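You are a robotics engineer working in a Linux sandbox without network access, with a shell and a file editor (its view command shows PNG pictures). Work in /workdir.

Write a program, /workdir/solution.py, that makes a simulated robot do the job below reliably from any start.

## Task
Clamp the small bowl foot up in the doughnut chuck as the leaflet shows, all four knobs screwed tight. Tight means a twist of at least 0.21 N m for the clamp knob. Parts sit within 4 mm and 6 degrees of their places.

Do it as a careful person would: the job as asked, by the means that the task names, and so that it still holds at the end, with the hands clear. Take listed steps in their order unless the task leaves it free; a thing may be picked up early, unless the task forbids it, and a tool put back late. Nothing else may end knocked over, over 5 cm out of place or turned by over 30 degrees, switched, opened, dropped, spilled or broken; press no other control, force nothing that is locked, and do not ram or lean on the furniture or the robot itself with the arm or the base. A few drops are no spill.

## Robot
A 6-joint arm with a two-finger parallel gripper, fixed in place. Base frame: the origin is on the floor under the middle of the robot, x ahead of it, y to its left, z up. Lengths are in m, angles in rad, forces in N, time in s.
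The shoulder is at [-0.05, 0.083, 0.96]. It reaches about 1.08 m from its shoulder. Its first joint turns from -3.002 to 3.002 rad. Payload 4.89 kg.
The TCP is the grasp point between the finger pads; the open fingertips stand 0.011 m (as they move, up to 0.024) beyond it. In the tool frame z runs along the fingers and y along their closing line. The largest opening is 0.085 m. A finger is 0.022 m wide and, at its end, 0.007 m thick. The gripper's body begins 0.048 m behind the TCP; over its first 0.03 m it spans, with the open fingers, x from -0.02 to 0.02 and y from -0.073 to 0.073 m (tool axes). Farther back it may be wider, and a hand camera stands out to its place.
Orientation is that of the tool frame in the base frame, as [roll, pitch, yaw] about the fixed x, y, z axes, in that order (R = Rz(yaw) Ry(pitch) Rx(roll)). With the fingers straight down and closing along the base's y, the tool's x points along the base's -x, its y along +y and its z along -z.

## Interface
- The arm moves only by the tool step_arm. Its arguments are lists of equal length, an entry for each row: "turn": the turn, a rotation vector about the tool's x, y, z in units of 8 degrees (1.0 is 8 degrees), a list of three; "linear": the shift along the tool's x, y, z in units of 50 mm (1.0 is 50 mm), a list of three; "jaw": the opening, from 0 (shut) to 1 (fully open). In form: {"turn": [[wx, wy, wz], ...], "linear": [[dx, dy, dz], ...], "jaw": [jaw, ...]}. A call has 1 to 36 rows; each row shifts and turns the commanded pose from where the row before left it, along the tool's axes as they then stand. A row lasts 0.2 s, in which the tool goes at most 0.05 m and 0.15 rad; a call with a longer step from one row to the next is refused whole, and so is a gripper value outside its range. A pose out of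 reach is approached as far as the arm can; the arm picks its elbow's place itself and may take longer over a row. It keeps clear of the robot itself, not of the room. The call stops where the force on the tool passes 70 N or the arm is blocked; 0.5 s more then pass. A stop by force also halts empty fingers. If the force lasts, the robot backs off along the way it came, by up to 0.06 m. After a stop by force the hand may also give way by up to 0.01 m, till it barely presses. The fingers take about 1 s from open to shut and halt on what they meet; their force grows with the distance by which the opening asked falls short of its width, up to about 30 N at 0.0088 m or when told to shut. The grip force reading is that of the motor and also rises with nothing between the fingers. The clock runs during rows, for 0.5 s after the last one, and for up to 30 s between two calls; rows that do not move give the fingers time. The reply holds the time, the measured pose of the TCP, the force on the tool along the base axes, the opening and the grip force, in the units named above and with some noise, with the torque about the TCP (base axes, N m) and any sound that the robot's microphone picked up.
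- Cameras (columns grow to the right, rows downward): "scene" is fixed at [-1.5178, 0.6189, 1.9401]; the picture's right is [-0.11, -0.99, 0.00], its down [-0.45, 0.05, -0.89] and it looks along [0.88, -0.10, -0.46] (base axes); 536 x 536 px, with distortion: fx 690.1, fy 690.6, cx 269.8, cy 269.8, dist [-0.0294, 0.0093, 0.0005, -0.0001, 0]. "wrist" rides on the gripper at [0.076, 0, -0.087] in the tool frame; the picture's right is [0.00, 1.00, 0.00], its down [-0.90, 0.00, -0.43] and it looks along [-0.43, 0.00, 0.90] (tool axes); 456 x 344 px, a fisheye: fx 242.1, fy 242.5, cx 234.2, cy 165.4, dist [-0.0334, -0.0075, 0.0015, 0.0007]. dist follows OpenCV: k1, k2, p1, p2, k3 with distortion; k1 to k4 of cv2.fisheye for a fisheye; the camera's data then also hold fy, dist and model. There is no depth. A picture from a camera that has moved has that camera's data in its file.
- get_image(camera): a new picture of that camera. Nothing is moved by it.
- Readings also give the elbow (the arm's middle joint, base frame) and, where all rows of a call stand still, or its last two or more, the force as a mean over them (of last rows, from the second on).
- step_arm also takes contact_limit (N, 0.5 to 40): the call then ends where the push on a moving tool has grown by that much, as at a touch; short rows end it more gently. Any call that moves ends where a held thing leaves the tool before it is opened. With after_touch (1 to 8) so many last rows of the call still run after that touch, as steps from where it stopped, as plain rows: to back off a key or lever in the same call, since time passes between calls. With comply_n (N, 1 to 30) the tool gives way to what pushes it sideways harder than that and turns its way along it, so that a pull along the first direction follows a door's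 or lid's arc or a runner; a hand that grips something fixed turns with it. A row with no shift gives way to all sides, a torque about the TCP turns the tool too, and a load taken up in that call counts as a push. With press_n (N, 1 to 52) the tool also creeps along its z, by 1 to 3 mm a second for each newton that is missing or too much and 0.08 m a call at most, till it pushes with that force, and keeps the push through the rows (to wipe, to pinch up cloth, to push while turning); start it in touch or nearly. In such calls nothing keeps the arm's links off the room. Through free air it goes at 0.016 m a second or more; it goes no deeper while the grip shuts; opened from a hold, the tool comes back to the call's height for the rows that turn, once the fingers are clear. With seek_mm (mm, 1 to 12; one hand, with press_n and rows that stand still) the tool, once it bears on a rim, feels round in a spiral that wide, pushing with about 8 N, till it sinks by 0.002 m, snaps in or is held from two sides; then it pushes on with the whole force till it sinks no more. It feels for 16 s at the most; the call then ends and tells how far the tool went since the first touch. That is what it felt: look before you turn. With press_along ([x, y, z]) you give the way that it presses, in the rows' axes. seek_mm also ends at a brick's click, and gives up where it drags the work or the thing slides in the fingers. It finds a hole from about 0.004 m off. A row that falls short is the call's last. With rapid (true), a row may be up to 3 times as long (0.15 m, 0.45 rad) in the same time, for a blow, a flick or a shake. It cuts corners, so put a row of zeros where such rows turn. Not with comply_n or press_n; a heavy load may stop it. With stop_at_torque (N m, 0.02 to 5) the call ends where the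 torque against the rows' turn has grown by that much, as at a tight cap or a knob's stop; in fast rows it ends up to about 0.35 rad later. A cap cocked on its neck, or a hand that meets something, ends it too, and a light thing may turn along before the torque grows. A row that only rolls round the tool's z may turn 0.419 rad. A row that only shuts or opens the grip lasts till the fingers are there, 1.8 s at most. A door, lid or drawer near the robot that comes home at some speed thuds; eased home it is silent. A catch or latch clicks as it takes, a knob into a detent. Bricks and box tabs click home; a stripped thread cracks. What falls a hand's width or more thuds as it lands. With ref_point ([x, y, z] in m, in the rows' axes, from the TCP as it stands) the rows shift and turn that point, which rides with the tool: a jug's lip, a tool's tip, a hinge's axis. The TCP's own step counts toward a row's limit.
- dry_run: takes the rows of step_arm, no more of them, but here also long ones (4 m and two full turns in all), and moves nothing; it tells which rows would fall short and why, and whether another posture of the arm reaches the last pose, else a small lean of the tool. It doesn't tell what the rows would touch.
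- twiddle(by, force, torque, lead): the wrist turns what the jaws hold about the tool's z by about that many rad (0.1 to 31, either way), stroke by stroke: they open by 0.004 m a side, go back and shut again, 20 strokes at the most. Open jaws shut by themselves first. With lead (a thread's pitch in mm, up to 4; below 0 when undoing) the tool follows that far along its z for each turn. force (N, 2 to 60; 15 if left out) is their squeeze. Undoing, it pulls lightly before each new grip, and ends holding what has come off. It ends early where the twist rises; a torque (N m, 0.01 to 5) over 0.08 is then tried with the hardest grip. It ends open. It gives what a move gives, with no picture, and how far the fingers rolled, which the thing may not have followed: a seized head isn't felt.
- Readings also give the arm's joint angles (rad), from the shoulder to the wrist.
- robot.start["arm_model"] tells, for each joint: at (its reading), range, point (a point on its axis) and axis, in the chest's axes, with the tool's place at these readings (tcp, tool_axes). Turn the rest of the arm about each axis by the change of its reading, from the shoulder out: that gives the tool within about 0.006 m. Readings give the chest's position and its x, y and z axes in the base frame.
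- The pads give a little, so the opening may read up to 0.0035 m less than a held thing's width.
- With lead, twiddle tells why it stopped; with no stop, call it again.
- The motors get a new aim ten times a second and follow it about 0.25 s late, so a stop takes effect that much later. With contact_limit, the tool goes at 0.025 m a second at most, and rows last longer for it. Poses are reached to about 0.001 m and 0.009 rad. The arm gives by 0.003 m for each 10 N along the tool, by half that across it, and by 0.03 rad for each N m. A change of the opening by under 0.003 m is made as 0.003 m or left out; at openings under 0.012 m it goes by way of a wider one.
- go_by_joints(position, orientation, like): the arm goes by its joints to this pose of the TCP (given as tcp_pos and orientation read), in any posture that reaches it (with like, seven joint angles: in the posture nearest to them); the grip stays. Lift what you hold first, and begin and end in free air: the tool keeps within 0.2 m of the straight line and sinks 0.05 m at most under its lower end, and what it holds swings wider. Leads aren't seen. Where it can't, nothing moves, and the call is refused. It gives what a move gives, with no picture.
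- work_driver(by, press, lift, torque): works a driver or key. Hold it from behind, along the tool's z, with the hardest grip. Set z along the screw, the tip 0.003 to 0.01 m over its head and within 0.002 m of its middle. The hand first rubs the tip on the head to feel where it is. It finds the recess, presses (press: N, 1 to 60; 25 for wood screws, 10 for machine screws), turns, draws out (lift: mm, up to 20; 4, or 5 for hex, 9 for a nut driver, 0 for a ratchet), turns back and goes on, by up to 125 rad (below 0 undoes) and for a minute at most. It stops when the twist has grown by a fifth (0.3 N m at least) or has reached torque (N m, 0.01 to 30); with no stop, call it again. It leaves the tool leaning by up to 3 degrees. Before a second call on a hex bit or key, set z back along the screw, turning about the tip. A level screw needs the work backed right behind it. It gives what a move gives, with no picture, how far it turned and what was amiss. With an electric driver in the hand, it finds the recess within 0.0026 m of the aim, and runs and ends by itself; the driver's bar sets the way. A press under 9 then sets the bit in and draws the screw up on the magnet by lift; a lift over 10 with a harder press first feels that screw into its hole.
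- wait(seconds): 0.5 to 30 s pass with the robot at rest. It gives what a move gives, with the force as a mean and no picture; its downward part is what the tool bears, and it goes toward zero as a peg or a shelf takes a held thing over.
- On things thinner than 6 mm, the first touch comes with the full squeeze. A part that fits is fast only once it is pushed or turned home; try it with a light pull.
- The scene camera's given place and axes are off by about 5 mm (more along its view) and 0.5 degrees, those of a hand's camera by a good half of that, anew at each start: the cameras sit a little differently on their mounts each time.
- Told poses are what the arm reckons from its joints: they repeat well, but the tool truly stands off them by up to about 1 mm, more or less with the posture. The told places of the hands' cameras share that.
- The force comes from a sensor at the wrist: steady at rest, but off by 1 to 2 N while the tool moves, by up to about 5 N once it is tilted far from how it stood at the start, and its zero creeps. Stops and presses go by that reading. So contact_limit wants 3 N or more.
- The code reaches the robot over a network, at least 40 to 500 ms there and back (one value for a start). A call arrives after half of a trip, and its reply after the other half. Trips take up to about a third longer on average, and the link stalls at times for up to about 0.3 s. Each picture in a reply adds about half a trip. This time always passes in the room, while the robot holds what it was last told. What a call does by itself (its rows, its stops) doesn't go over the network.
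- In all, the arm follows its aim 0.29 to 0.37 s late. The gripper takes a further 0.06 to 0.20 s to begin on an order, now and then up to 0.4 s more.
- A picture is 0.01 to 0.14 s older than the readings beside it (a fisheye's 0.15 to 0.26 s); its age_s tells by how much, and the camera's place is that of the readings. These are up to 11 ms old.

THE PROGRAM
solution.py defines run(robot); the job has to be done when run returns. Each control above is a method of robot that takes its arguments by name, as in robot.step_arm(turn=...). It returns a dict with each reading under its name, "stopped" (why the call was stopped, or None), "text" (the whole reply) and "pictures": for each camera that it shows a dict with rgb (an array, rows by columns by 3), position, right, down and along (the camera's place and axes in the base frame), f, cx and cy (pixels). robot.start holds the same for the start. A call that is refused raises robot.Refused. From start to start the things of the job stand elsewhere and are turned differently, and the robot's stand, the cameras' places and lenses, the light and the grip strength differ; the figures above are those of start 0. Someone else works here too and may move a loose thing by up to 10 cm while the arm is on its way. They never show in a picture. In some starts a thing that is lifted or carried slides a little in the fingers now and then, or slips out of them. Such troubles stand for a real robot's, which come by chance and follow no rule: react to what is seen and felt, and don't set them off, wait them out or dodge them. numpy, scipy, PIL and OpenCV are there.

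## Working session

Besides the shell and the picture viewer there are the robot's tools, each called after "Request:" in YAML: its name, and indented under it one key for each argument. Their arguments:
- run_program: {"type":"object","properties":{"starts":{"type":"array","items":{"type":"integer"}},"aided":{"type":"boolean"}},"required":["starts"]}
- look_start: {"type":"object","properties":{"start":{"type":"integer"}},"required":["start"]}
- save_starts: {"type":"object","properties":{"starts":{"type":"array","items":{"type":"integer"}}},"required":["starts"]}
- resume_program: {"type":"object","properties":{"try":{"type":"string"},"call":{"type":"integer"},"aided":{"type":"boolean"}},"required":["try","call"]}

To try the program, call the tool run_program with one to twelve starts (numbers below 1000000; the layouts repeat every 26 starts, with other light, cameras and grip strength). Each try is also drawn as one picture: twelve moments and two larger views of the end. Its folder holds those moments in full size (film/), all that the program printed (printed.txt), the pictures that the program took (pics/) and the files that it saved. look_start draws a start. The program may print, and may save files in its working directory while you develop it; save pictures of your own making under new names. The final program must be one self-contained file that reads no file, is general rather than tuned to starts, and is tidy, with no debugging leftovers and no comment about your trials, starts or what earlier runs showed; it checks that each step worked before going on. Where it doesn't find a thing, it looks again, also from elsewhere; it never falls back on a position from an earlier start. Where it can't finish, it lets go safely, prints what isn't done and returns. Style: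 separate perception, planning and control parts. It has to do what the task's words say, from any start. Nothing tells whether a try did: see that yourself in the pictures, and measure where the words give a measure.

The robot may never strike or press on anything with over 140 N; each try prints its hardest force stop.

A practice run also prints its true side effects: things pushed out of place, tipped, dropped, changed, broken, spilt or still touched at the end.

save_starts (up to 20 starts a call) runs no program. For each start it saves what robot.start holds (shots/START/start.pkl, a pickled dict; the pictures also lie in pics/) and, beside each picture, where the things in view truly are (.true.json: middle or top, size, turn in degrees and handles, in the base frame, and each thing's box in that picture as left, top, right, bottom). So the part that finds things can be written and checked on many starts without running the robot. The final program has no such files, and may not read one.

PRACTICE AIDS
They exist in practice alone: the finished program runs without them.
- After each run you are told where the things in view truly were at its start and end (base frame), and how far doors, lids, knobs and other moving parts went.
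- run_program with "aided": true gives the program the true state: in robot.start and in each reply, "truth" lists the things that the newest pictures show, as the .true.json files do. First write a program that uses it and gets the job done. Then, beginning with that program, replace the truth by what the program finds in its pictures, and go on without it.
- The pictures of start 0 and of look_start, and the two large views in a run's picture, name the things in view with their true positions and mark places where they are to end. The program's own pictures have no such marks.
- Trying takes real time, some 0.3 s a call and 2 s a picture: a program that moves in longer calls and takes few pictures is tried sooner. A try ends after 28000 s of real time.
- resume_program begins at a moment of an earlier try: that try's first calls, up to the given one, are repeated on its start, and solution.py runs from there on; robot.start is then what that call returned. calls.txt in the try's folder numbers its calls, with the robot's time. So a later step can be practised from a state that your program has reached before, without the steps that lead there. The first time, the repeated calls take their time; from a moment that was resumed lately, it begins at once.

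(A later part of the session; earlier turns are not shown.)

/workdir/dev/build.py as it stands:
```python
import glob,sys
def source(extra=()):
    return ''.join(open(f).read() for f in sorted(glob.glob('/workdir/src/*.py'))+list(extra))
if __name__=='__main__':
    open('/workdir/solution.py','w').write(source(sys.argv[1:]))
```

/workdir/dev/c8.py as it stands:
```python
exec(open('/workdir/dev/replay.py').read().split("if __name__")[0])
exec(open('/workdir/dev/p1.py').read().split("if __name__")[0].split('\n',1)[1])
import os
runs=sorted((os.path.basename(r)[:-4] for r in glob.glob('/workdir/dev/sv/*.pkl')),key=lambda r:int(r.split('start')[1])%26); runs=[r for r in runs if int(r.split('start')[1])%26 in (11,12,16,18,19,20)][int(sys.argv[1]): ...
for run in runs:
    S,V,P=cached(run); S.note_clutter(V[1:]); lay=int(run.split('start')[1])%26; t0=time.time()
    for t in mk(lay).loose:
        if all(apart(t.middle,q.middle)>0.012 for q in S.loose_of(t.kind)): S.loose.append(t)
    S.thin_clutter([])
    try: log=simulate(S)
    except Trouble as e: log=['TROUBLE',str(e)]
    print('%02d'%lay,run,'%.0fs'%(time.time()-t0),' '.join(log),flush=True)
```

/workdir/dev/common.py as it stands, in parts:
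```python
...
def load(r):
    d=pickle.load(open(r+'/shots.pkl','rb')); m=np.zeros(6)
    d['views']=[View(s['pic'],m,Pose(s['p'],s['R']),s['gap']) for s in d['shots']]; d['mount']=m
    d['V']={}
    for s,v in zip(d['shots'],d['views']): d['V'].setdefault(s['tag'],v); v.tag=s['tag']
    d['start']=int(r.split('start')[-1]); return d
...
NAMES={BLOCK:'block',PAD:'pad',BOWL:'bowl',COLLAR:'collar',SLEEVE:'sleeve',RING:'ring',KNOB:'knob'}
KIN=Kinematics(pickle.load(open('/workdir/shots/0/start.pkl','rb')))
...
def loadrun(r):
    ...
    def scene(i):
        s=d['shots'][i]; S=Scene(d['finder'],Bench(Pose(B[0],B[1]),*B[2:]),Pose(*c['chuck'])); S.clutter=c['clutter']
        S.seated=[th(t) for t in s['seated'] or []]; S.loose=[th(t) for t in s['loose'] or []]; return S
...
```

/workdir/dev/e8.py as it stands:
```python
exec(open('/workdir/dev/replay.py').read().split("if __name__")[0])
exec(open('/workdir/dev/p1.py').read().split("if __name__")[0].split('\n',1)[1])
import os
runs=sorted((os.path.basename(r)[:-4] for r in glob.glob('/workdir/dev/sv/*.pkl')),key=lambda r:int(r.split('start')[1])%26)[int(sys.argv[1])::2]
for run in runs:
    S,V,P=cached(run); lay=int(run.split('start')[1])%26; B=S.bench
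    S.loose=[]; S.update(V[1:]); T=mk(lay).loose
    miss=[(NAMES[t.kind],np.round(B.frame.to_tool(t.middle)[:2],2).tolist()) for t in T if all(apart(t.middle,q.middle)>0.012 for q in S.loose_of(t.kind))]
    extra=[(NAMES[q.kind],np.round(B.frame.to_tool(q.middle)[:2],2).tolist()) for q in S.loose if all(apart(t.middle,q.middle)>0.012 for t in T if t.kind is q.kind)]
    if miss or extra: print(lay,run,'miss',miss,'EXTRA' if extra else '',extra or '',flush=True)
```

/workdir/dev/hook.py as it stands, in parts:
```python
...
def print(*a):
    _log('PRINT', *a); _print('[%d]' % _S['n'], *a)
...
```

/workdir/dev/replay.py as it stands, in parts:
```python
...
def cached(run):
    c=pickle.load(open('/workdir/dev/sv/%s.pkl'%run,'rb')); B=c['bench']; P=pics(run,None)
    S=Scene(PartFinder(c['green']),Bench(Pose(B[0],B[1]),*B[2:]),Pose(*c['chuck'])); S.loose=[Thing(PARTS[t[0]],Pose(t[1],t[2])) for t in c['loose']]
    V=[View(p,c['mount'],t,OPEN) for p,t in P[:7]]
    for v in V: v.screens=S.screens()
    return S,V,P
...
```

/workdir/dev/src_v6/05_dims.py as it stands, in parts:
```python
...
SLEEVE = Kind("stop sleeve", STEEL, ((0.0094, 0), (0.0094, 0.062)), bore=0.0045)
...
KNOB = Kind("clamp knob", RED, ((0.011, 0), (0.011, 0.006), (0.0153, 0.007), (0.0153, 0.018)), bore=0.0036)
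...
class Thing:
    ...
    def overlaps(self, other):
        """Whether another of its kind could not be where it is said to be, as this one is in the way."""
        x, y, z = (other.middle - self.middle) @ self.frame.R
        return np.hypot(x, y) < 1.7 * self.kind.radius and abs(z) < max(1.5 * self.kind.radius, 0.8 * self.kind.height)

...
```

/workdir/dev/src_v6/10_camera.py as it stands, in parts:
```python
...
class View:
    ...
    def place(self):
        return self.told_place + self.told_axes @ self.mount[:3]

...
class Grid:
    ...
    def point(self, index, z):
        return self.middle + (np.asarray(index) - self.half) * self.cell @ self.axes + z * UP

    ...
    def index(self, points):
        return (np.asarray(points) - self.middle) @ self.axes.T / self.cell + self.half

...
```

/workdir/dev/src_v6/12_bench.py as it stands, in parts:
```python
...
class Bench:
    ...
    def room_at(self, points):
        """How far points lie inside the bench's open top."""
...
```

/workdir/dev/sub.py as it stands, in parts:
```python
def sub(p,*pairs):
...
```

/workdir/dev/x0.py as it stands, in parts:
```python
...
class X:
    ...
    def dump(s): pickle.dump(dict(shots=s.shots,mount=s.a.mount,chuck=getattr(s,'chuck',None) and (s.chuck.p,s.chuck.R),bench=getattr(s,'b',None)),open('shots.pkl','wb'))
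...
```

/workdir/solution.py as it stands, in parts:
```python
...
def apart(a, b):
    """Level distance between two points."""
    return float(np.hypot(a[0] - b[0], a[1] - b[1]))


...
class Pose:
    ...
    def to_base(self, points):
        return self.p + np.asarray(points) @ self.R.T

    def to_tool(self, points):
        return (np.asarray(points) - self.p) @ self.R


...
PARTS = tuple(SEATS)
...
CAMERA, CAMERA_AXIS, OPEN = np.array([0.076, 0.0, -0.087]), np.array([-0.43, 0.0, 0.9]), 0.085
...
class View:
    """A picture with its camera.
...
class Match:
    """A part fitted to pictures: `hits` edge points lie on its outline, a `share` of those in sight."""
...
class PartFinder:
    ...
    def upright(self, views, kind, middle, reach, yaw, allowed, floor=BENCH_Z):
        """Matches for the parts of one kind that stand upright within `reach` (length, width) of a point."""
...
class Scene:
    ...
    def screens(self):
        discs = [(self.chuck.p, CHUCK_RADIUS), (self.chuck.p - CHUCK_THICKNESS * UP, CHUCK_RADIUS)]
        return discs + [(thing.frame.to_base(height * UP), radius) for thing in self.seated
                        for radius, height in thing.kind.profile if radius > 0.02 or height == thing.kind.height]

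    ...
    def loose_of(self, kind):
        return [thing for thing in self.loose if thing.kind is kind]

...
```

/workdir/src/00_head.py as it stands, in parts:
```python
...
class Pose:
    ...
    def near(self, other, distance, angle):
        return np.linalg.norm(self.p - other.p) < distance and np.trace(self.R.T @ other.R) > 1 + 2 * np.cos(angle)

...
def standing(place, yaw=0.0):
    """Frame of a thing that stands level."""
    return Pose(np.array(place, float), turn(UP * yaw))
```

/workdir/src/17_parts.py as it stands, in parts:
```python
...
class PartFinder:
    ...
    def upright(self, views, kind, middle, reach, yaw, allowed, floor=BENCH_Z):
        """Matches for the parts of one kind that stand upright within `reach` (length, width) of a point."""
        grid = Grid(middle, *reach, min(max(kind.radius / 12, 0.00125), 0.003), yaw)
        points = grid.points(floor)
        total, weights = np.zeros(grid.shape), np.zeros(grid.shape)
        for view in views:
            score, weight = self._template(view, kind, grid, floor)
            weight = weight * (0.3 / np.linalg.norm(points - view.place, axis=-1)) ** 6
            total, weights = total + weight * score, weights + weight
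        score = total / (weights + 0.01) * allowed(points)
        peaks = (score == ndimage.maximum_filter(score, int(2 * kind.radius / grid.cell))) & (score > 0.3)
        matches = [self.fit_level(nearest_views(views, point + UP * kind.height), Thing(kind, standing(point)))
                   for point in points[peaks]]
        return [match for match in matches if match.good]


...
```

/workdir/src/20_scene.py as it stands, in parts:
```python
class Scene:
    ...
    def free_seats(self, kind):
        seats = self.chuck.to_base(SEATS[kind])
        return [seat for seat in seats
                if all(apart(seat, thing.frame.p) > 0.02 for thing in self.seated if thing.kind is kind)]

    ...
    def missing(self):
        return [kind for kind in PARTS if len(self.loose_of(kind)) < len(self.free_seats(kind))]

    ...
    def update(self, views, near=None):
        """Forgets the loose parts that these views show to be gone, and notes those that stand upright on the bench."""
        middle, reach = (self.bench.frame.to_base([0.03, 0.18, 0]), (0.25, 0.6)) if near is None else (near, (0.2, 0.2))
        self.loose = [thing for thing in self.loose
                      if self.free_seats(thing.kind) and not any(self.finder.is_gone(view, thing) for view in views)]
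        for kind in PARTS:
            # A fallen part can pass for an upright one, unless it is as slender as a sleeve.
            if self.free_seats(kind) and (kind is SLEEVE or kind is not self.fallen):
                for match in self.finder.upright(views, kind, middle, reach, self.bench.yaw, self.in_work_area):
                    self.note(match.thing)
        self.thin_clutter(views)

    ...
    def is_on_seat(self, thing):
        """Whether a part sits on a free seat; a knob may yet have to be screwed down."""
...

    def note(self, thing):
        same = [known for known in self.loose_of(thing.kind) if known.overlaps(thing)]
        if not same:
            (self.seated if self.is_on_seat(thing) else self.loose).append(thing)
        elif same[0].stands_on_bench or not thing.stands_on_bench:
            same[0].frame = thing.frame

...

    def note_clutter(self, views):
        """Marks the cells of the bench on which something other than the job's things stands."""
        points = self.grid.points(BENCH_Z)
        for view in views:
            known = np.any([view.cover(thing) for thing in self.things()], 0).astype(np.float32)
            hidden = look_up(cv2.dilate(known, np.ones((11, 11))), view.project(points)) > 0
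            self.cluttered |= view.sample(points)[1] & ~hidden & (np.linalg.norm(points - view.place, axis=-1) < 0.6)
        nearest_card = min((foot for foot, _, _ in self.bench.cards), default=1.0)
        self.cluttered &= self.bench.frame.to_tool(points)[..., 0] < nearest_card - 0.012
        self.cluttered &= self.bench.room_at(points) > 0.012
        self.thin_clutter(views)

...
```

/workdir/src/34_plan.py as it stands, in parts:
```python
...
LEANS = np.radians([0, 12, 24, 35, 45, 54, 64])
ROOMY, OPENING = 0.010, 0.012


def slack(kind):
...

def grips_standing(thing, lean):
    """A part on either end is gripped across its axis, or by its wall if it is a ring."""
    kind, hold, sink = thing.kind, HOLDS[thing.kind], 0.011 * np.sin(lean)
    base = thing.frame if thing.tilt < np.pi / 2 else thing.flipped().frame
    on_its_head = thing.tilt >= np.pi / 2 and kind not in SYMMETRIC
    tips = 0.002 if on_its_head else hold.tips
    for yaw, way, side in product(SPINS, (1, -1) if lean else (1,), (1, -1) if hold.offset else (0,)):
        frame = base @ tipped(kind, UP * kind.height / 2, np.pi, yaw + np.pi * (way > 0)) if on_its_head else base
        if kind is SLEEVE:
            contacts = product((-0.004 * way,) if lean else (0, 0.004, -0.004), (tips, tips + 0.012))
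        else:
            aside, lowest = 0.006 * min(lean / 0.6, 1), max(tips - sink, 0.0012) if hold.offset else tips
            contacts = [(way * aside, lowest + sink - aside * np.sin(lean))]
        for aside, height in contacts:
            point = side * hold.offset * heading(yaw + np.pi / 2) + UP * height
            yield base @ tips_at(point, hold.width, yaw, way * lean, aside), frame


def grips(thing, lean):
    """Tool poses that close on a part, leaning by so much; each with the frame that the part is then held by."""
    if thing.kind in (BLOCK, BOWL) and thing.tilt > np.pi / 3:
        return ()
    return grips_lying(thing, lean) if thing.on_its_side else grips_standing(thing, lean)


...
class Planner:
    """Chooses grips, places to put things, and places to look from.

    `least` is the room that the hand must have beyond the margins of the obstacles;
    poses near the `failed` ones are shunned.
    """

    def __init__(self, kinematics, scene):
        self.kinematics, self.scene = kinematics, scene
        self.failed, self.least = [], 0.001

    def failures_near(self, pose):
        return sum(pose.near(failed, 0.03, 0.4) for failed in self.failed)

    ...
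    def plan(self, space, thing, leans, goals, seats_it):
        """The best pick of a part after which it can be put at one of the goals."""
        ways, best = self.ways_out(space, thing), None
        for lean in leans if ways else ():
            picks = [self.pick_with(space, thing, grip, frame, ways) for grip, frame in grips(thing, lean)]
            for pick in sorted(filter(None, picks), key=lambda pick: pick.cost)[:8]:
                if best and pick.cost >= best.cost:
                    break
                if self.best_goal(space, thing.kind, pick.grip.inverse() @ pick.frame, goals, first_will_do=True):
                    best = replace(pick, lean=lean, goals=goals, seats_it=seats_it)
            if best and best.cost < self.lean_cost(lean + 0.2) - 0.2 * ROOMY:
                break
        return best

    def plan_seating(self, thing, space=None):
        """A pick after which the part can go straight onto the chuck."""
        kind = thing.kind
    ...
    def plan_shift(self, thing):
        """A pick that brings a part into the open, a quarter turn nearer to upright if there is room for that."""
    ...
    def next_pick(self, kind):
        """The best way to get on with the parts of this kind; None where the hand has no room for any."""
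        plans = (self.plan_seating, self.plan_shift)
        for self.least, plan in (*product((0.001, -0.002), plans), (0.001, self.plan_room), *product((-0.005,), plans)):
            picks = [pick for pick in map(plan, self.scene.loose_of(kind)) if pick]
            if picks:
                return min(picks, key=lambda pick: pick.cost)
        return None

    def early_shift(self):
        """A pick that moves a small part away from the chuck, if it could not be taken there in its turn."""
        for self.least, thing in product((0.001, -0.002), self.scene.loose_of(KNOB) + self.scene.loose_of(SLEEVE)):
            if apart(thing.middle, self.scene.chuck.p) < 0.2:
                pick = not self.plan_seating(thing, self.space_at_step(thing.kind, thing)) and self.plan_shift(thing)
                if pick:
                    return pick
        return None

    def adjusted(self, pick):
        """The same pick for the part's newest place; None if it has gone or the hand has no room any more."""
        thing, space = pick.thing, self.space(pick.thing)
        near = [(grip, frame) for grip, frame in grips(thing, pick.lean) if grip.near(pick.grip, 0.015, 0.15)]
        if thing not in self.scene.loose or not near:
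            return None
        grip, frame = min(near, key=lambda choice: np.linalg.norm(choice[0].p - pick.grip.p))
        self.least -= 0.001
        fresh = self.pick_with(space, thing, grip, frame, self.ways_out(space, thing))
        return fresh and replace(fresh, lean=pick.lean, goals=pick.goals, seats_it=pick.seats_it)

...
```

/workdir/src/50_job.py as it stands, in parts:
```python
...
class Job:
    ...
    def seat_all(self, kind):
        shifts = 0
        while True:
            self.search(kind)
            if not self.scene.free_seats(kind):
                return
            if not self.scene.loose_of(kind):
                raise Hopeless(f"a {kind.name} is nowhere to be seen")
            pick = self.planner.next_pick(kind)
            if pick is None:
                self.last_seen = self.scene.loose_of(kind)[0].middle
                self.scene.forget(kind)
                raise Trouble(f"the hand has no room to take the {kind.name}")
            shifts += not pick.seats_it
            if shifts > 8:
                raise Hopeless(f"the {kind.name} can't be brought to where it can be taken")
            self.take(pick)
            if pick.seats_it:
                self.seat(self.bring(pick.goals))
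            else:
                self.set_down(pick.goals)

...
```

View /workdir/view/e13.png

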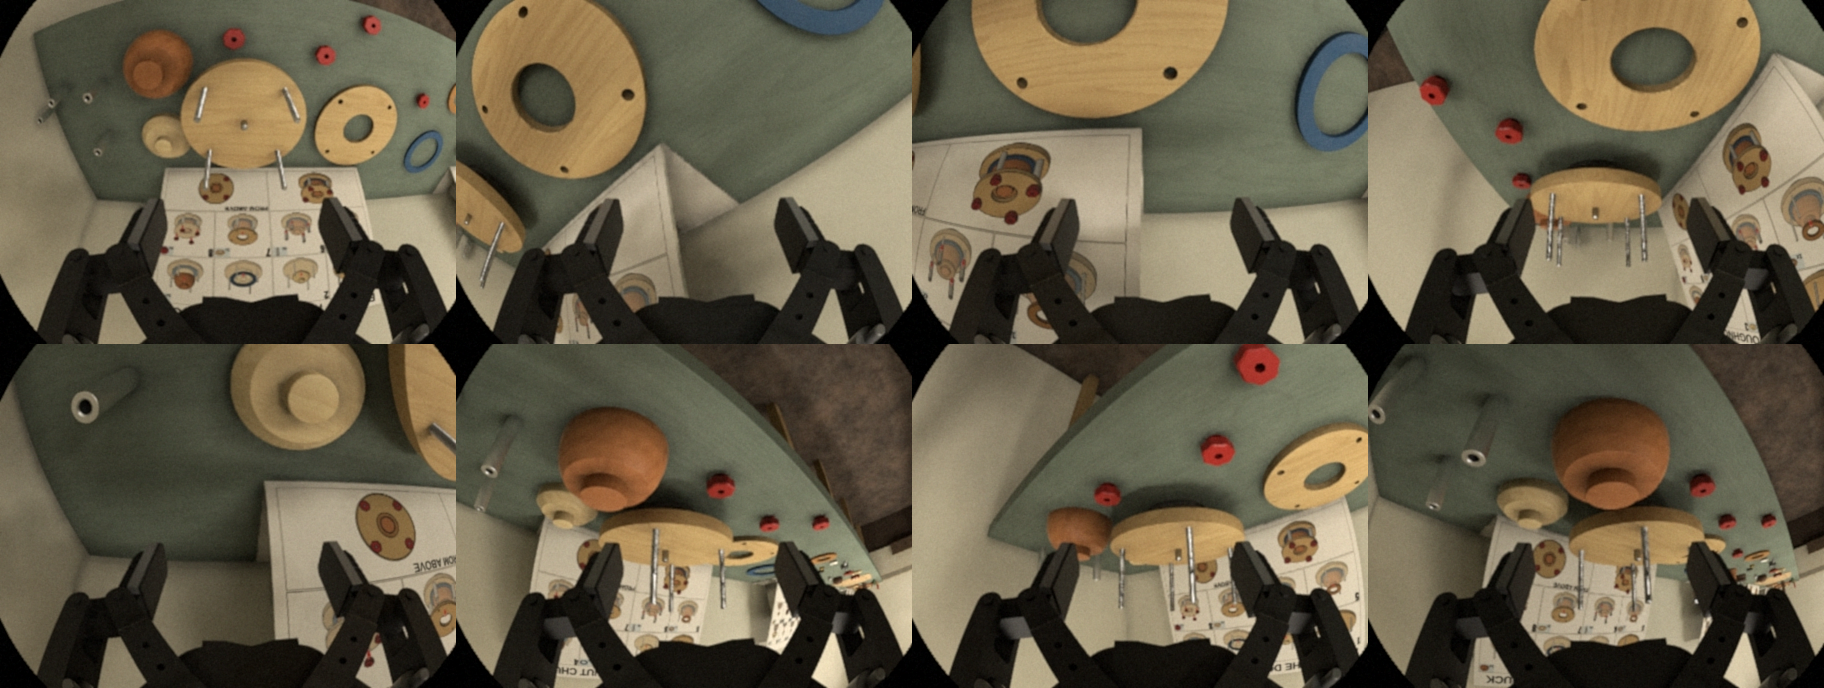

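```bash
cd /workdir && export OMP_NUM_THREADS=1 OPENBLAS_NUM_THREADS=1 && cat > dev/e14.py <<'E'
exec(open('/workdir/dev/replay.py').read().split("if __name__")[0])
run='039_start5220'
S,V,P=cached(run); B=S.bench; mount=V[1].mount
Match.good=property(lambda s:s.hits>=10 and s.share>=0.3)
rng=np.random.default_rng(0)
for i in range(7,16):
  for rep in range(3):
    v=View(P[i][0],mount+rng.normal(size=6)*[2e-4,2e-4,2e-4,1e-3,1e-3,1e-3],P[i][1],OPEN); v.screens=S.screens()
    for k in PARTS:
        for m in S.finder.upright([v],k,B.frame.to_base([0.03,0.18,0]),(0.25,0.6),B.yaw,S.in_work_area):
            if all(apart(m.thing.middle,q.middle)>0.012 for q in S.loose_of(k)): print(i,rep,NAMES[k],np.round(B.frame.to_tool(m.thing.middle)[:2],3),m.hits,round(m.share,2))
E
SRC=runs/039_start5220/solution.py python3 dev/e14.py
```

```text
7 0 block [0.077 0.225] 16 0.33
7 2 block [0.077 0.225] 16 0.33
15 0 block [-0.007  0.219] 17 0.53
```

```bash
cd /workdir && export OMP_NUM_THREADS=1 OPENBLAS_NUM_THREADS=1 && cat > dev/e15.py <<'E'
exec(open('/workdir/dev/common.py').read())
import os
Match.good=property(lambda s:s.hits>=12 and s.share>=0.4)
runs=sorted(os.path.basename(os.path.dirname(r)) for r in glob.glob('/workdir/runs/03[3-8]_*/shots.pkl'))[int(sys.argv[1])::2]
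rows=[]
for run in runs:
    d=loadrun(run)
    for i,s in enumerate(d['shots']):
        if s['tag'] in ('take','search','<listcomp>') and s['loose'] is not None and s['load'] is None:
            S=d['sc'](i); v=d['view'](i); B=S.bench
            known=[th for j in range(max(0,i-3),min(len(d['shots']),i+6)) if d['shots'][j]['loose'] for th in d['sc'](j).loose]
            mid,reach=(B.frame.to_base([0.03,0.18,0]),(0.25,0.6))
            for k in PARTS:
                if not S.free_seats(k) or (k is SLEEVE and s['tag']=='take' and i%2): continue
                for m in S.finder.upright([v],k,mid,reach,B.yaw,S.in_work_area):
                    true=any(q.kind is k and apart(m.thing.middle,q.middle)<0.012 for q in known)
                    rows.append((run,i,s['tag'],NAMES[k],true,m.hits,m.share,np.linalg.norm(v.place-m.thing.middle),B.frame.to_tool(m.thing.middle)[:2]))
pickle.dump(rows,open('/tmp/rows%s.pkl'%sys.argv[1],'wb'))
E
time (python3 dev/e15.py 0 & python3 dev/e15.py 1; wait); python3 - <<'E'
import pickle,numpy as np
R=pickle.load(open('/tmp/rows0.pkl','rb'))+pickle.load(open('/tmp/rows1.pkl','rb'))
for k in 'block pad bowl collar sleeve ring knob'.split():
    h=[r[5] for r in R if r[3]==k and r[4] and r[6]>=.5]; print(k,len(h),np.percentile(h,[2,10,25,50]))
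for r in R:
    if not r[4]: print(r[:4],r[5],'%.2f d%.2f'%r[6:8],np.round(r[8],2))
E
```

```text
Still running in the background as job /tmp/bash_jobs.1000/5b1da11c9a0b (pid 10682).
```

```bash
cat /tmp/bash_jobs.1000/5b1da11c9a0b/stdout | cut -c1-120 | head -90; tail -5 /tmp/bash_jobs.1000/5b1da11c9a0b/stderr
```

```text
block 149 [15.92 29.   35.   50.  ]
pad 124 [30.46 56.   79.   89.  ]
bowl 137 [24.  36.6 49.  68. ]
collar 91 [32.2 42.  83.  84. ]
sleeve 418 [30.34 35.   45.25 53.  ]
ring 629 [ 46.  76. 104. 146.]
knob 2121 [17. 27. 41. 56.]
('034_start160', 62, 'search', 'knob') 17 1.00 d0.52 [-0.1   0.34]
('034_start160', 62, 'search', 'knob') 27 0.42 d0.43 [ 0.27 -0.28]
('034_start160', 78, 'take', 'sleeve') 24 0.40 d0.37 [ 0.1  -0.08]
('034_start162', 59, 'take', 'knob') 15 0.42 d0.30 [-0.16  0.03]
('035_start170', 14, 'take', 'collar') 28 0.48 d0.29 [0.07 0.71]
('036_start180', 15, 'search', 'sleeve') 36 0.63 d0.29 [ 0.08 -0.34]
('036_start180', 16, 'search', 'sleeve') 56 0.93 d0.27 [ 0.08 -0.34]
('036_start182', 12, 'take', 'block') 21 0.88 d0.37 [-0.01  0.23]
('038_start2606', 17, 'search', 'sleeve') 27 0.45 d0.20 [ 0.09 -0.35]
('038_start2611', 7, 'search', 'block') 21 0.43 d0.46 [-0.    0.23]
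('038_start2611', 12, 'search', 'block') 12 0.60 d0.50 [0.04 0.17]
('038_start2611', 13, 'search', 'block') 12 0.41 d0.51 [ 0.08 -0.22]
('034_start149', 14, 'search', 'knob') 16 0.80 d0.66 [-0.05  0.34]
('034_start149', 21, 'search', 'sleeve') 34 0.57 d0.43 [-0.17 -0.36]
('034_start149', 69, 'search', 'sleeve') 28 0.47 d0.25 [ 0.08 -0.13]
('034_start149', 92, 'search', 'sleeve') 24 0.40 d0.34 [ 0.08 -0.11]
('034_start149', 143, 'search', 'sleeve') 27 0.45 d0.35 [0.11 0.03]
('034_start149', 149, 'search', 'sleeve') 27 0.45 d0.56 [ 0.04 -0.27]
('034_start149', 149, 'search', 'sleeve') 27 0.45 d0.55 [ 0.04 -0.26]
('034_start149', 153, 'search', 'sleeve') 25 0.42 d0.34 [ 0.08 -0.11]
('034_start149', 199, 'search', 'sleeve') 27 0.45 d0.35 [0.11 0.03]
('034_start149', 223, 'search', 'sleeve') 19 0.49 d0.38 [ 0.09 -0.05]
('034_start149', 236, 'search', 'sleeve') 24 0.40 d0.35 [0.12 0.03]
('034_start149', 244, 'search', 'sleeve') 24 0.40 d0.59 [ 0.04 -0.3 ]
('034_start149', 249, 'search', 'sleeve') 21 0.45 d0.38 [ 0.08 -0.05]
('034_start149', 267, 'search', 'sleeve') 25 0.42 d0.35 [ 0.08 -0.11]
('034_start149', 268, 'search', 'sleeve') 22 0.54 d0.38 [ 0.09 -0.05]
('034_start149', 278, 'search', 'sleeve') 25 0.42 d0.34 [ 0.08 -0.11]
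('034_start149', 279, 'search', 'sleeve') 18 0.44 d0.38 [ 0.09 -0.05]
('034_start149', 282, 'search', 'sleeve') 26 0.43 d0.35 [0.12 0.03]
('034_start149', 311, 'search', 'sleeve') 26 0.43 d0.54 [ 0.04 -0.25]
('034_start149', 316, 'search', 'sleeve') 25 0.42 d0.35 [ 0.08 -0.11]
('034_start149', 331, 'search', 'sleeve') 26 0.43 d0.35 [0.11 0.03]
('034_start149', 366, 'search', 'sleeve') 24 0.40 d0.24 [0.1  0.08]
('034_start149', 375, 'search', 'sleeve') 28 0.47 d0.36 [0.11 0.03]
('034_start149', 407, 'search', 'sleeve') 21 0.51 d0.38 [ 0.08 -0.05]
('034_start159', 15, 'take', 'collar') 32 0.63 d0.30 [0.06 0.71]
('034_start159', 36, 'search', 'sleeve') 24 0.40 d0.29 [ 0.11 -0.04]
('034_start161', 13, 'search', 'block') 12 0.67 d0.50 [-0.01  0.22]
('034_start161', 20, 'search', 'sleeve') 24 0.40 d0.51 [ 0.04 -0.22]
('034_start161', 23, 'search', 'block') 17 1.00 d0.31 [0.06 0.28]
('034_start163', 9, 'search', 'block') 15 0.48 d0.32 [-0.05  0.2 ]
('034_start163', 13, 'search', 'block') 12 0.71 d0.46 [-0.07  0.17]
('034_start163', 15, 'search', 'block') 12 0.92 d0.43 [0.02 0.17]
('034_start163', 45, 'search', 'sleeve') 25 0.42 d0.41 [0.09 0.03]
('034_start163', 76, 'search', 'sleeve') 24 0.40 d0.38 [0.09 0.04]
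('034_start163', 76, 'search', 'sleeve') 24 0.41 d0.41 [0.11 0.  ]
('035_start175', 11, 'search', 'block') 13 0.87 d0.44 [-0.03  0.16]
('036_start179', 7, 'search', 'sleeve') 32 0.53 d0.46 [-0.17 -0.33]
('036_start179', 10, 'search', 'sleeve') 29 0.48 d0.46 [ 0.02 -0.16]
('036_start185', 7, 'search', 'block') 20 0.41 d0.47 [0.06 0.18]

real	14m24.822s
user	20m22.457s
sys	0m37.543s
```

```bash
cd /workdir && export OMP_NUM_THREADS=1 OPENBLAS_NUM_THREADS=1 && python3 - <<'E'
exec(open('dev/sub.py').read())
sub('src/17_parts.py',
'''        """Matches for the parts of one kind that stand upright within `reach` (length, width) of a point."""''',
'''        """Matches, the best first, for the parts of a kind that stand upright within `reach` (length, width)."""''',
'''        return [match for match in matches if match.good]
''','''        return sorted((match for match in matches if match.good and (match.hits >= 27 or kind is KNOB)),
                      key=lambda match: -match.hits)
''')
sub('src/20_scene.py',
'''                for match in self.finder.upright(views, kind, middle, reach, self.bench.yaw, self.in_work_area):
                    self.note(match.thing)
''','''                for match in self.finder.upright(views, kind, middle, reach, self.bench.yaw, self.in_work_area):
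                    self.note(match.thing, beyond_doubt=match.hits >= 40 and match.share > 0.7)
''',
('    def note(self','    def note_clutter'),
'''    def note(self, thing, beyond_doubt=False):
        """Corrects the place of a known part or adds a new one; one more than are needed must be beyond doubt."""
        same = [known for known in self.loose_of(thing.kind) if known.overlaps(thing)]
        if same:
            if same[0].stands_on_bench or not thing.stands_on_bench:
                same[0].frame = thing.frame
        elif beyond_doubt or thing.kind in self.missing():
            (self.seated if self.is_on_seat(thing) else self.loose).append(thing)

    def forget(self, kind, place):
        """Has the loose parts of a kind looked for anew, and with them all others close to a place."""
        if not all(thing.stands_on_bench for thing in self.loose_of(kind)):
            self.fallen = kind
        self.loose = [thing for thing in self.loose if thing.kind is not kind
                      and apart(thing.middle, place) > kind.radius + thing.kind.radius + 0.03]

''')
sub('src/50_job.py',"self.scene.forget(kind)","self.scene.forget(kind, self.last_seen)")
sub('src/34_plan.py',
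'''        for self.least, thing in product((0.001, -0.002), self.scene.loose_of(KNOB) + self.scene.loose_of(SLEEVE)):
''','''        for self.least, thing in product(LEAST_ROOMS, self.scene.loose_of(KNOB) + self.scene.loose_of(SLEEVE)):
''',
'''        for self.least, plan in (*product((0.001, -0.002), plans), (0.001, self.plan_room), *product((-0.005,), plans)):
''','''        tries = list(product(LEAST_ROOMS, plans))
        for self.least, plan in (*tries[:-2], (LEAST_ROOMS[0], self.plan_room), *tries[-2:]):
''',
'''        plans = (self.plan_seating, self.plan_shift)
        tries = list(product(LEAST_ROOMS, plans))
''','''        tries = list(product(LEAST_ROOMS, (self.plan_seating, self.plan_shift)))
''',
"ROOMY, OPENING = 0.010, 0.012\n","ROOMY, OPENING = 0.010, 0.012\nLEAST_ROOMS = (0.001, -0.002, -0.005)   # beyond the margins of the obstacles; the smaller ones only in need\n",
'''    `least` is the room that the hand must have beyond the margins of the obstacles;
    poses near the `failed` ones are shunned.
''','''    `least` is the room that the hand must have; poses near the `failed` ones are shunned.
''',
"self.failed, self.least = [], 0.001","self.failed, self.least = [], LEAST_ROOMS[0]",
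'''            contacts = [(way * aside, lowest + sink - aside * np.sin(lean))]
''','''            contacts = [(way * aside, lowest + sink - aside * np.sin(lean))]
            contacts += [(0.005, tips), (-0.005, tips)] * (kind is KNOB and not lean)
''',
'''        near = [(grip, frame) for grip, frame in grips(thing, pick.lean) if grip.near(pick.grip, 0.015, 0.15)]
        if thing not in self.scene.loose or not near:
            return None
        grip, frame = min(near, key=lambda choice: np.linalg.norm(choice[0].p - pick.grip.p))
''','''        near = [(grip, frame) for grip, frame in grips(thing, pick.lean) if grip.near(pick.grip, 0.015, 0.15)]
        if thing not in self.scene.loose or not near:
            return None
        held = pick.grip.to_tool(pick.frame.p)
        grip, frame = min(near, key=lambda choice: np.linalg.norm(choice[0].to_tool(choice[1].p) - held))
''')
E
grep -n "def best_goal" -A22 src/34_plan.py | head -30
```

```text
157:    def best_goal(self, space, kind, held, goals, first_will_do=False):
158-        """Of the frames that a held part may go to, the one with room and with the hand least turned."""
159-        hold, in_hand = HOLDS[kind], held.inverse()
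160-        entries = [(goal @ in_hand).shifted(UP * self.entry(kind, goal)) for goal in goals]
161-        awkwardness = [0.002 * abs(wrap(pose.yaw - self.scene.bench.yaw)) + 0.004 * self.failures_near(pose)
162-                       for pose in entries]
163-        best, best_score = None, -np.inf
164-        for index in np.argsort(awkwardness):
165-            if ROOMY - awkwardness[index] <= best_score:
166-                break
167-            goal, tool = goals[index], goals[index] @ in_hand
168-            if tool.R[2, 2] > -0.5:
169-                continue
170-            low = hold.drop + 0.012 if hold.offset and goal.p[2] > CHUCK_Z - 0.005 else 0.0
171-            poses = [tool.shifted(UP * rise) for rise in np.linspace(low, self.entry(kind, goal), 5)]
172-            room = space.least_room(poses, grip_width(kind, held) + hold.spare, self.least)
173-            if room >= self.least and min(room, ROOMY) - awkwardness[index] > best_score:
174-                best, best_score = goal, min(room, ROOMY) - awkwardness[index]
175-                if first_will_do:
176-                    break
177-        return best
178-
179-    def ways_out(self, space, thing):
```

```bash
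cd /workdir && export OMP_NUM_THREADS=1 OPENBLAS_NUM_THREADS=1 && python3 - <<'E'
exec(open('dev/sub.py').read())
sub('src/34_plan.py',
'''def grips_standing(thing, lean):
    """A part on either end is gripped across its axis, or by its wall if it is a ring."""
''','''def grips_standing(thing, lean, to_seat):
    """A part on either end is gripped across its axis, or by its wall if it is a ring; a knob to screw, dead centre."""
''',
"(kind is KNOB and not lean)\n","(kind is KNOB and not lean and not to_seat)\n",
"def grips(thing, lean):","def grips(thing, lean, to_seat):",
"else grips_standing(thing, lean)\n","else grips_standing(thing, lean, to_seat)\n",
"for grip, frame in grips(thing, lean)]","for grip, frame in grips(thing, lean, seats_it)]",
'''        near = [(grip, frame) for grip, frame in grips(thing, pick.lean) if grip.near(pick.grip, 0.015, 0.15)]
''','''        near = [choice for choice in grips(thing, pick.lean, pick.seats_it) if choice[0].near(pick.grip, 0.015, 0.15)]
''')
E
cat > dev/e16.py <<'E'
exec(open('/workdir/dev/replay.py').read().split("if __name__")[0])
run=sys.argv[1]; kind={'k':KNOB,'s':SLEEVE}[sys.argv[2]]; late=int(sys.argv[3])
S,V,P=cached(run); B=S.bench; S.loose=[]
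if late:
    for k in PARTS[:PARTS.index(kind)]: S.seated+=[Thing(k,standing(s)) for s in S.free_seats(k)]
print(run,kind.name,late,B.cards[0])
for x in np.arange(0.12,-0.001,-0.02):
    row=''
    for y in np.arange(0.2,-0.201,-0.02):
        t=Thing(kind,standing(B.frame.to_base([x,y,0]))); r=np.hypot(x,y)
        if r<0.096+kind.radius-0.012*(kind is KNOB) or B.room_at(t.middle)<kind.radius: row+=' '; continue
        S.loose=[t]; Pl=Planner(KIN,S); c='#'
        for ch,l in zip('.+!',LEAST_ROOMS):
            Pl.least=l
            if Pl.plan_seating(t) or Pl.plan_shift(t): c=ch; break
        row+=c
    print('%.2f'%x,row,flush=True)
E
time (timeout 560 python3 dev/e16.py 039_start5216 k 0 > /tmp/a & timeout 560 python3 dev/e16.py 039_start5216 k 1 > /tmp/b; wait); cat /tmp/a /tmp/b
```

```text
039_start5216 clamp knob 0 (np.float64(0.145), np.float64(-0.185), np.float64(0.25000000000000006))
0.12 ..............+......
0.10 ........+!!!+........
0.08 .......!     !.......
0.06 .......       .......
0.04 ......         ......
0.02 ......         ......
-0.00 ......         +.....
039_start5216 clamp knob 1 (np.float64(0.145), np.float64(-0.185), np.float64(0.25000000000000006))
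0.12 ......+#######!......
0.10 ......!!######!......
0.08 .......!     !.......
0.06 .......       .......
0.04 ......         ......
0.02 ......         ......
-0.00 ......         +.....
real	1m48.038s
user	2m23.606s
sys	0m0.168s
```

```bash
cd /workdir && export OMP_NUM_THREADS=1 OPENBLAS_NUM_THREADS=1 && time (timeout 560 python3 dev/e16.py 039_start5216 s 0 > /tmp/a & timeout 560 python3 dev/e16.py 039_start5216 s 1 > /tmp/b; wait); cat /tmp/a /tmp/b; (python3 dev/e8.py 0 > /tmp/a & python3 dev/e8.py 1 > /tmp/b; wait); sort -n /tmp/a /tmp/b | awk '{print $1,$4,$5,$6,$7,$8,$9,$10}' | uniq -c
```

```text
039_start5216 stop sleeve 0 (np.float64(0.145), np.float64(-0.185), np.float64(0.25000000000000006))
0.12 .....................
0.10 .........   .........
0.08 .......       .......
0.06 ......         ......
0.04 ......         ......
0.02 .....           .....
-0.00 .....           .....
039_start5216 stop sleeve 1 (np.float64(0.145), np.float64(-0.185), np.float64(0.25000000000000006))
0.12 .....................
0.10 .........   .........
0.08 .......       .......
0.06 ......         ......
0.04 ......         ......
0.02 .....           .....
-0.00 .....           .....
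      1 0 [('sleeve', [-0.14, -0.23]), ('sleeve', [0.17, -0.31])] 
      3 0 [('sleeve', [0.17, -0.31])]    
      2 1 [('sleeve', [-0.17, -0.24])]    
      1 5 [('sleeve', [0.23, -0.29])]    
      2 5 [('sleeve', [0.23, -0.28])]    
      4 11 [('sleeve', [0.12, -0.34])]    
      1 14 [('knob', [-0.17, 0.32]), ('sleeve', [0.1, -0.35])] 
      2 14 [('sleeve', [0.1, -0.35])]    
      4 15 [('sleeve', [-0.16, -0.31])]    
      1 19 [('sleeve', [-0.17, -0.35])]    
      1 19 [('sleeve', [-0.17, -0.36])]    
      1 19 [('sleeve', [-0.17, -0.35])]    
      1 23 [('sleeve', [-0.17, -0.33])]    
      1 24 [('knob', [-0.18, 0.33])]    
real	1m4.128s
user	1m52.506s
sys	0m0.248s
```

```bash
cd /workdir && export OMP_NUM_THREADS=1 OPENBLAS_NUM_THREADS=1 && python3 - <<'E'
s=open('dev/c8.py').read()
s=s.replace("runs=[r for r in runs if int(r.split('start')[1])%26 in (11,12,16,18,19,20)][int(sys.argv[1])::2]","runs=list({int(r.split('start')[1])%26:r for r in runs}.values())[int(sys.argv[1])::2]")
open('dev/c8.py','w').write(s)
E
time (timeout 560 python3 dev/c8.py 0 > /tmp/a & timeout 560 python3 dev/c8.py 1 > /tmp/b; wait); sort -n /tmp/a /tmp/b; python3 dev/build.py && awk 'length>120' solution.py; python3 dev/build.py dev/hook.py
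```

```text
00 026_start104 22s early knob>0 early knob>12/s20 bowl0/s20 sleeve12 sleeve24/s20
01 037_start2601 30s early knob>0 pad>12 sleeve12 sleeve24
02 036_start184 20s bowl0/s20 ring0/s40
03 036_start185 22s sleeve12 sleeve24 ring0/s20
04 036_start186 21s early knob>0 block12 sleeve24/s20
05 023_start57 26s early knob>0 sleeve35
06 039_start5206 34s early knob>12 sleeve24
07 023_start59 20s early knob>0 block0/s20 sleeve12 sleeve12 sleeve12 ring0/s40
08 039_start5208 22s block12 sleeve12 sleeve12 ring0/s40
09 023_start61 23s block12/s20 sleeve12 ring0/s20
10 025_start88 36s early knob>0 pad>35 sleeve12 sleeve24 sleeve12
11 039_start5211 27s early knob>24/s20 sleeve12 sleeve12 ring0/s20
12 024_start64 27s block12 bowl0/s20 sleeve12
13 035_start169 28s block12 sleeve12 ring0/s20
14 024_start66 20s sleeve12 sleeve24
15 025_start93 30s block>35 sleeve12 sleeve12 sleeve24 ring0/s20
16 024_start68 23s early knob>12/s20 early knob>0! block24 sleeve12 sleeve12
17 035_start173 25s block>35 pad>12 sleeve12 sleeve24 sleeve24
18 035_start174 33s sleeve12 sleeve24! ring0/s40
19 039_start5219 27s early knob>0 sleeve12 sleeve12 ring0/s40
20 039_start5220 24s early knob>0 sleeve12 sleeve24
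21 036_start177 27s early knob>0 bowl12 sleeve12 sleeve12
22 036_start178 22s early knob>0
23 036_start179 23s early knob>0 sleeve12
24 036_start180 21s early knob>0 sleeve12 sleeve12 sleeve24 ring0/s40
25 036_start181 25s block>35 sleeve12 sleeve12 ring0/s40
real	5m55.716s
user	11m35.408s
sys	0m1.050s
```

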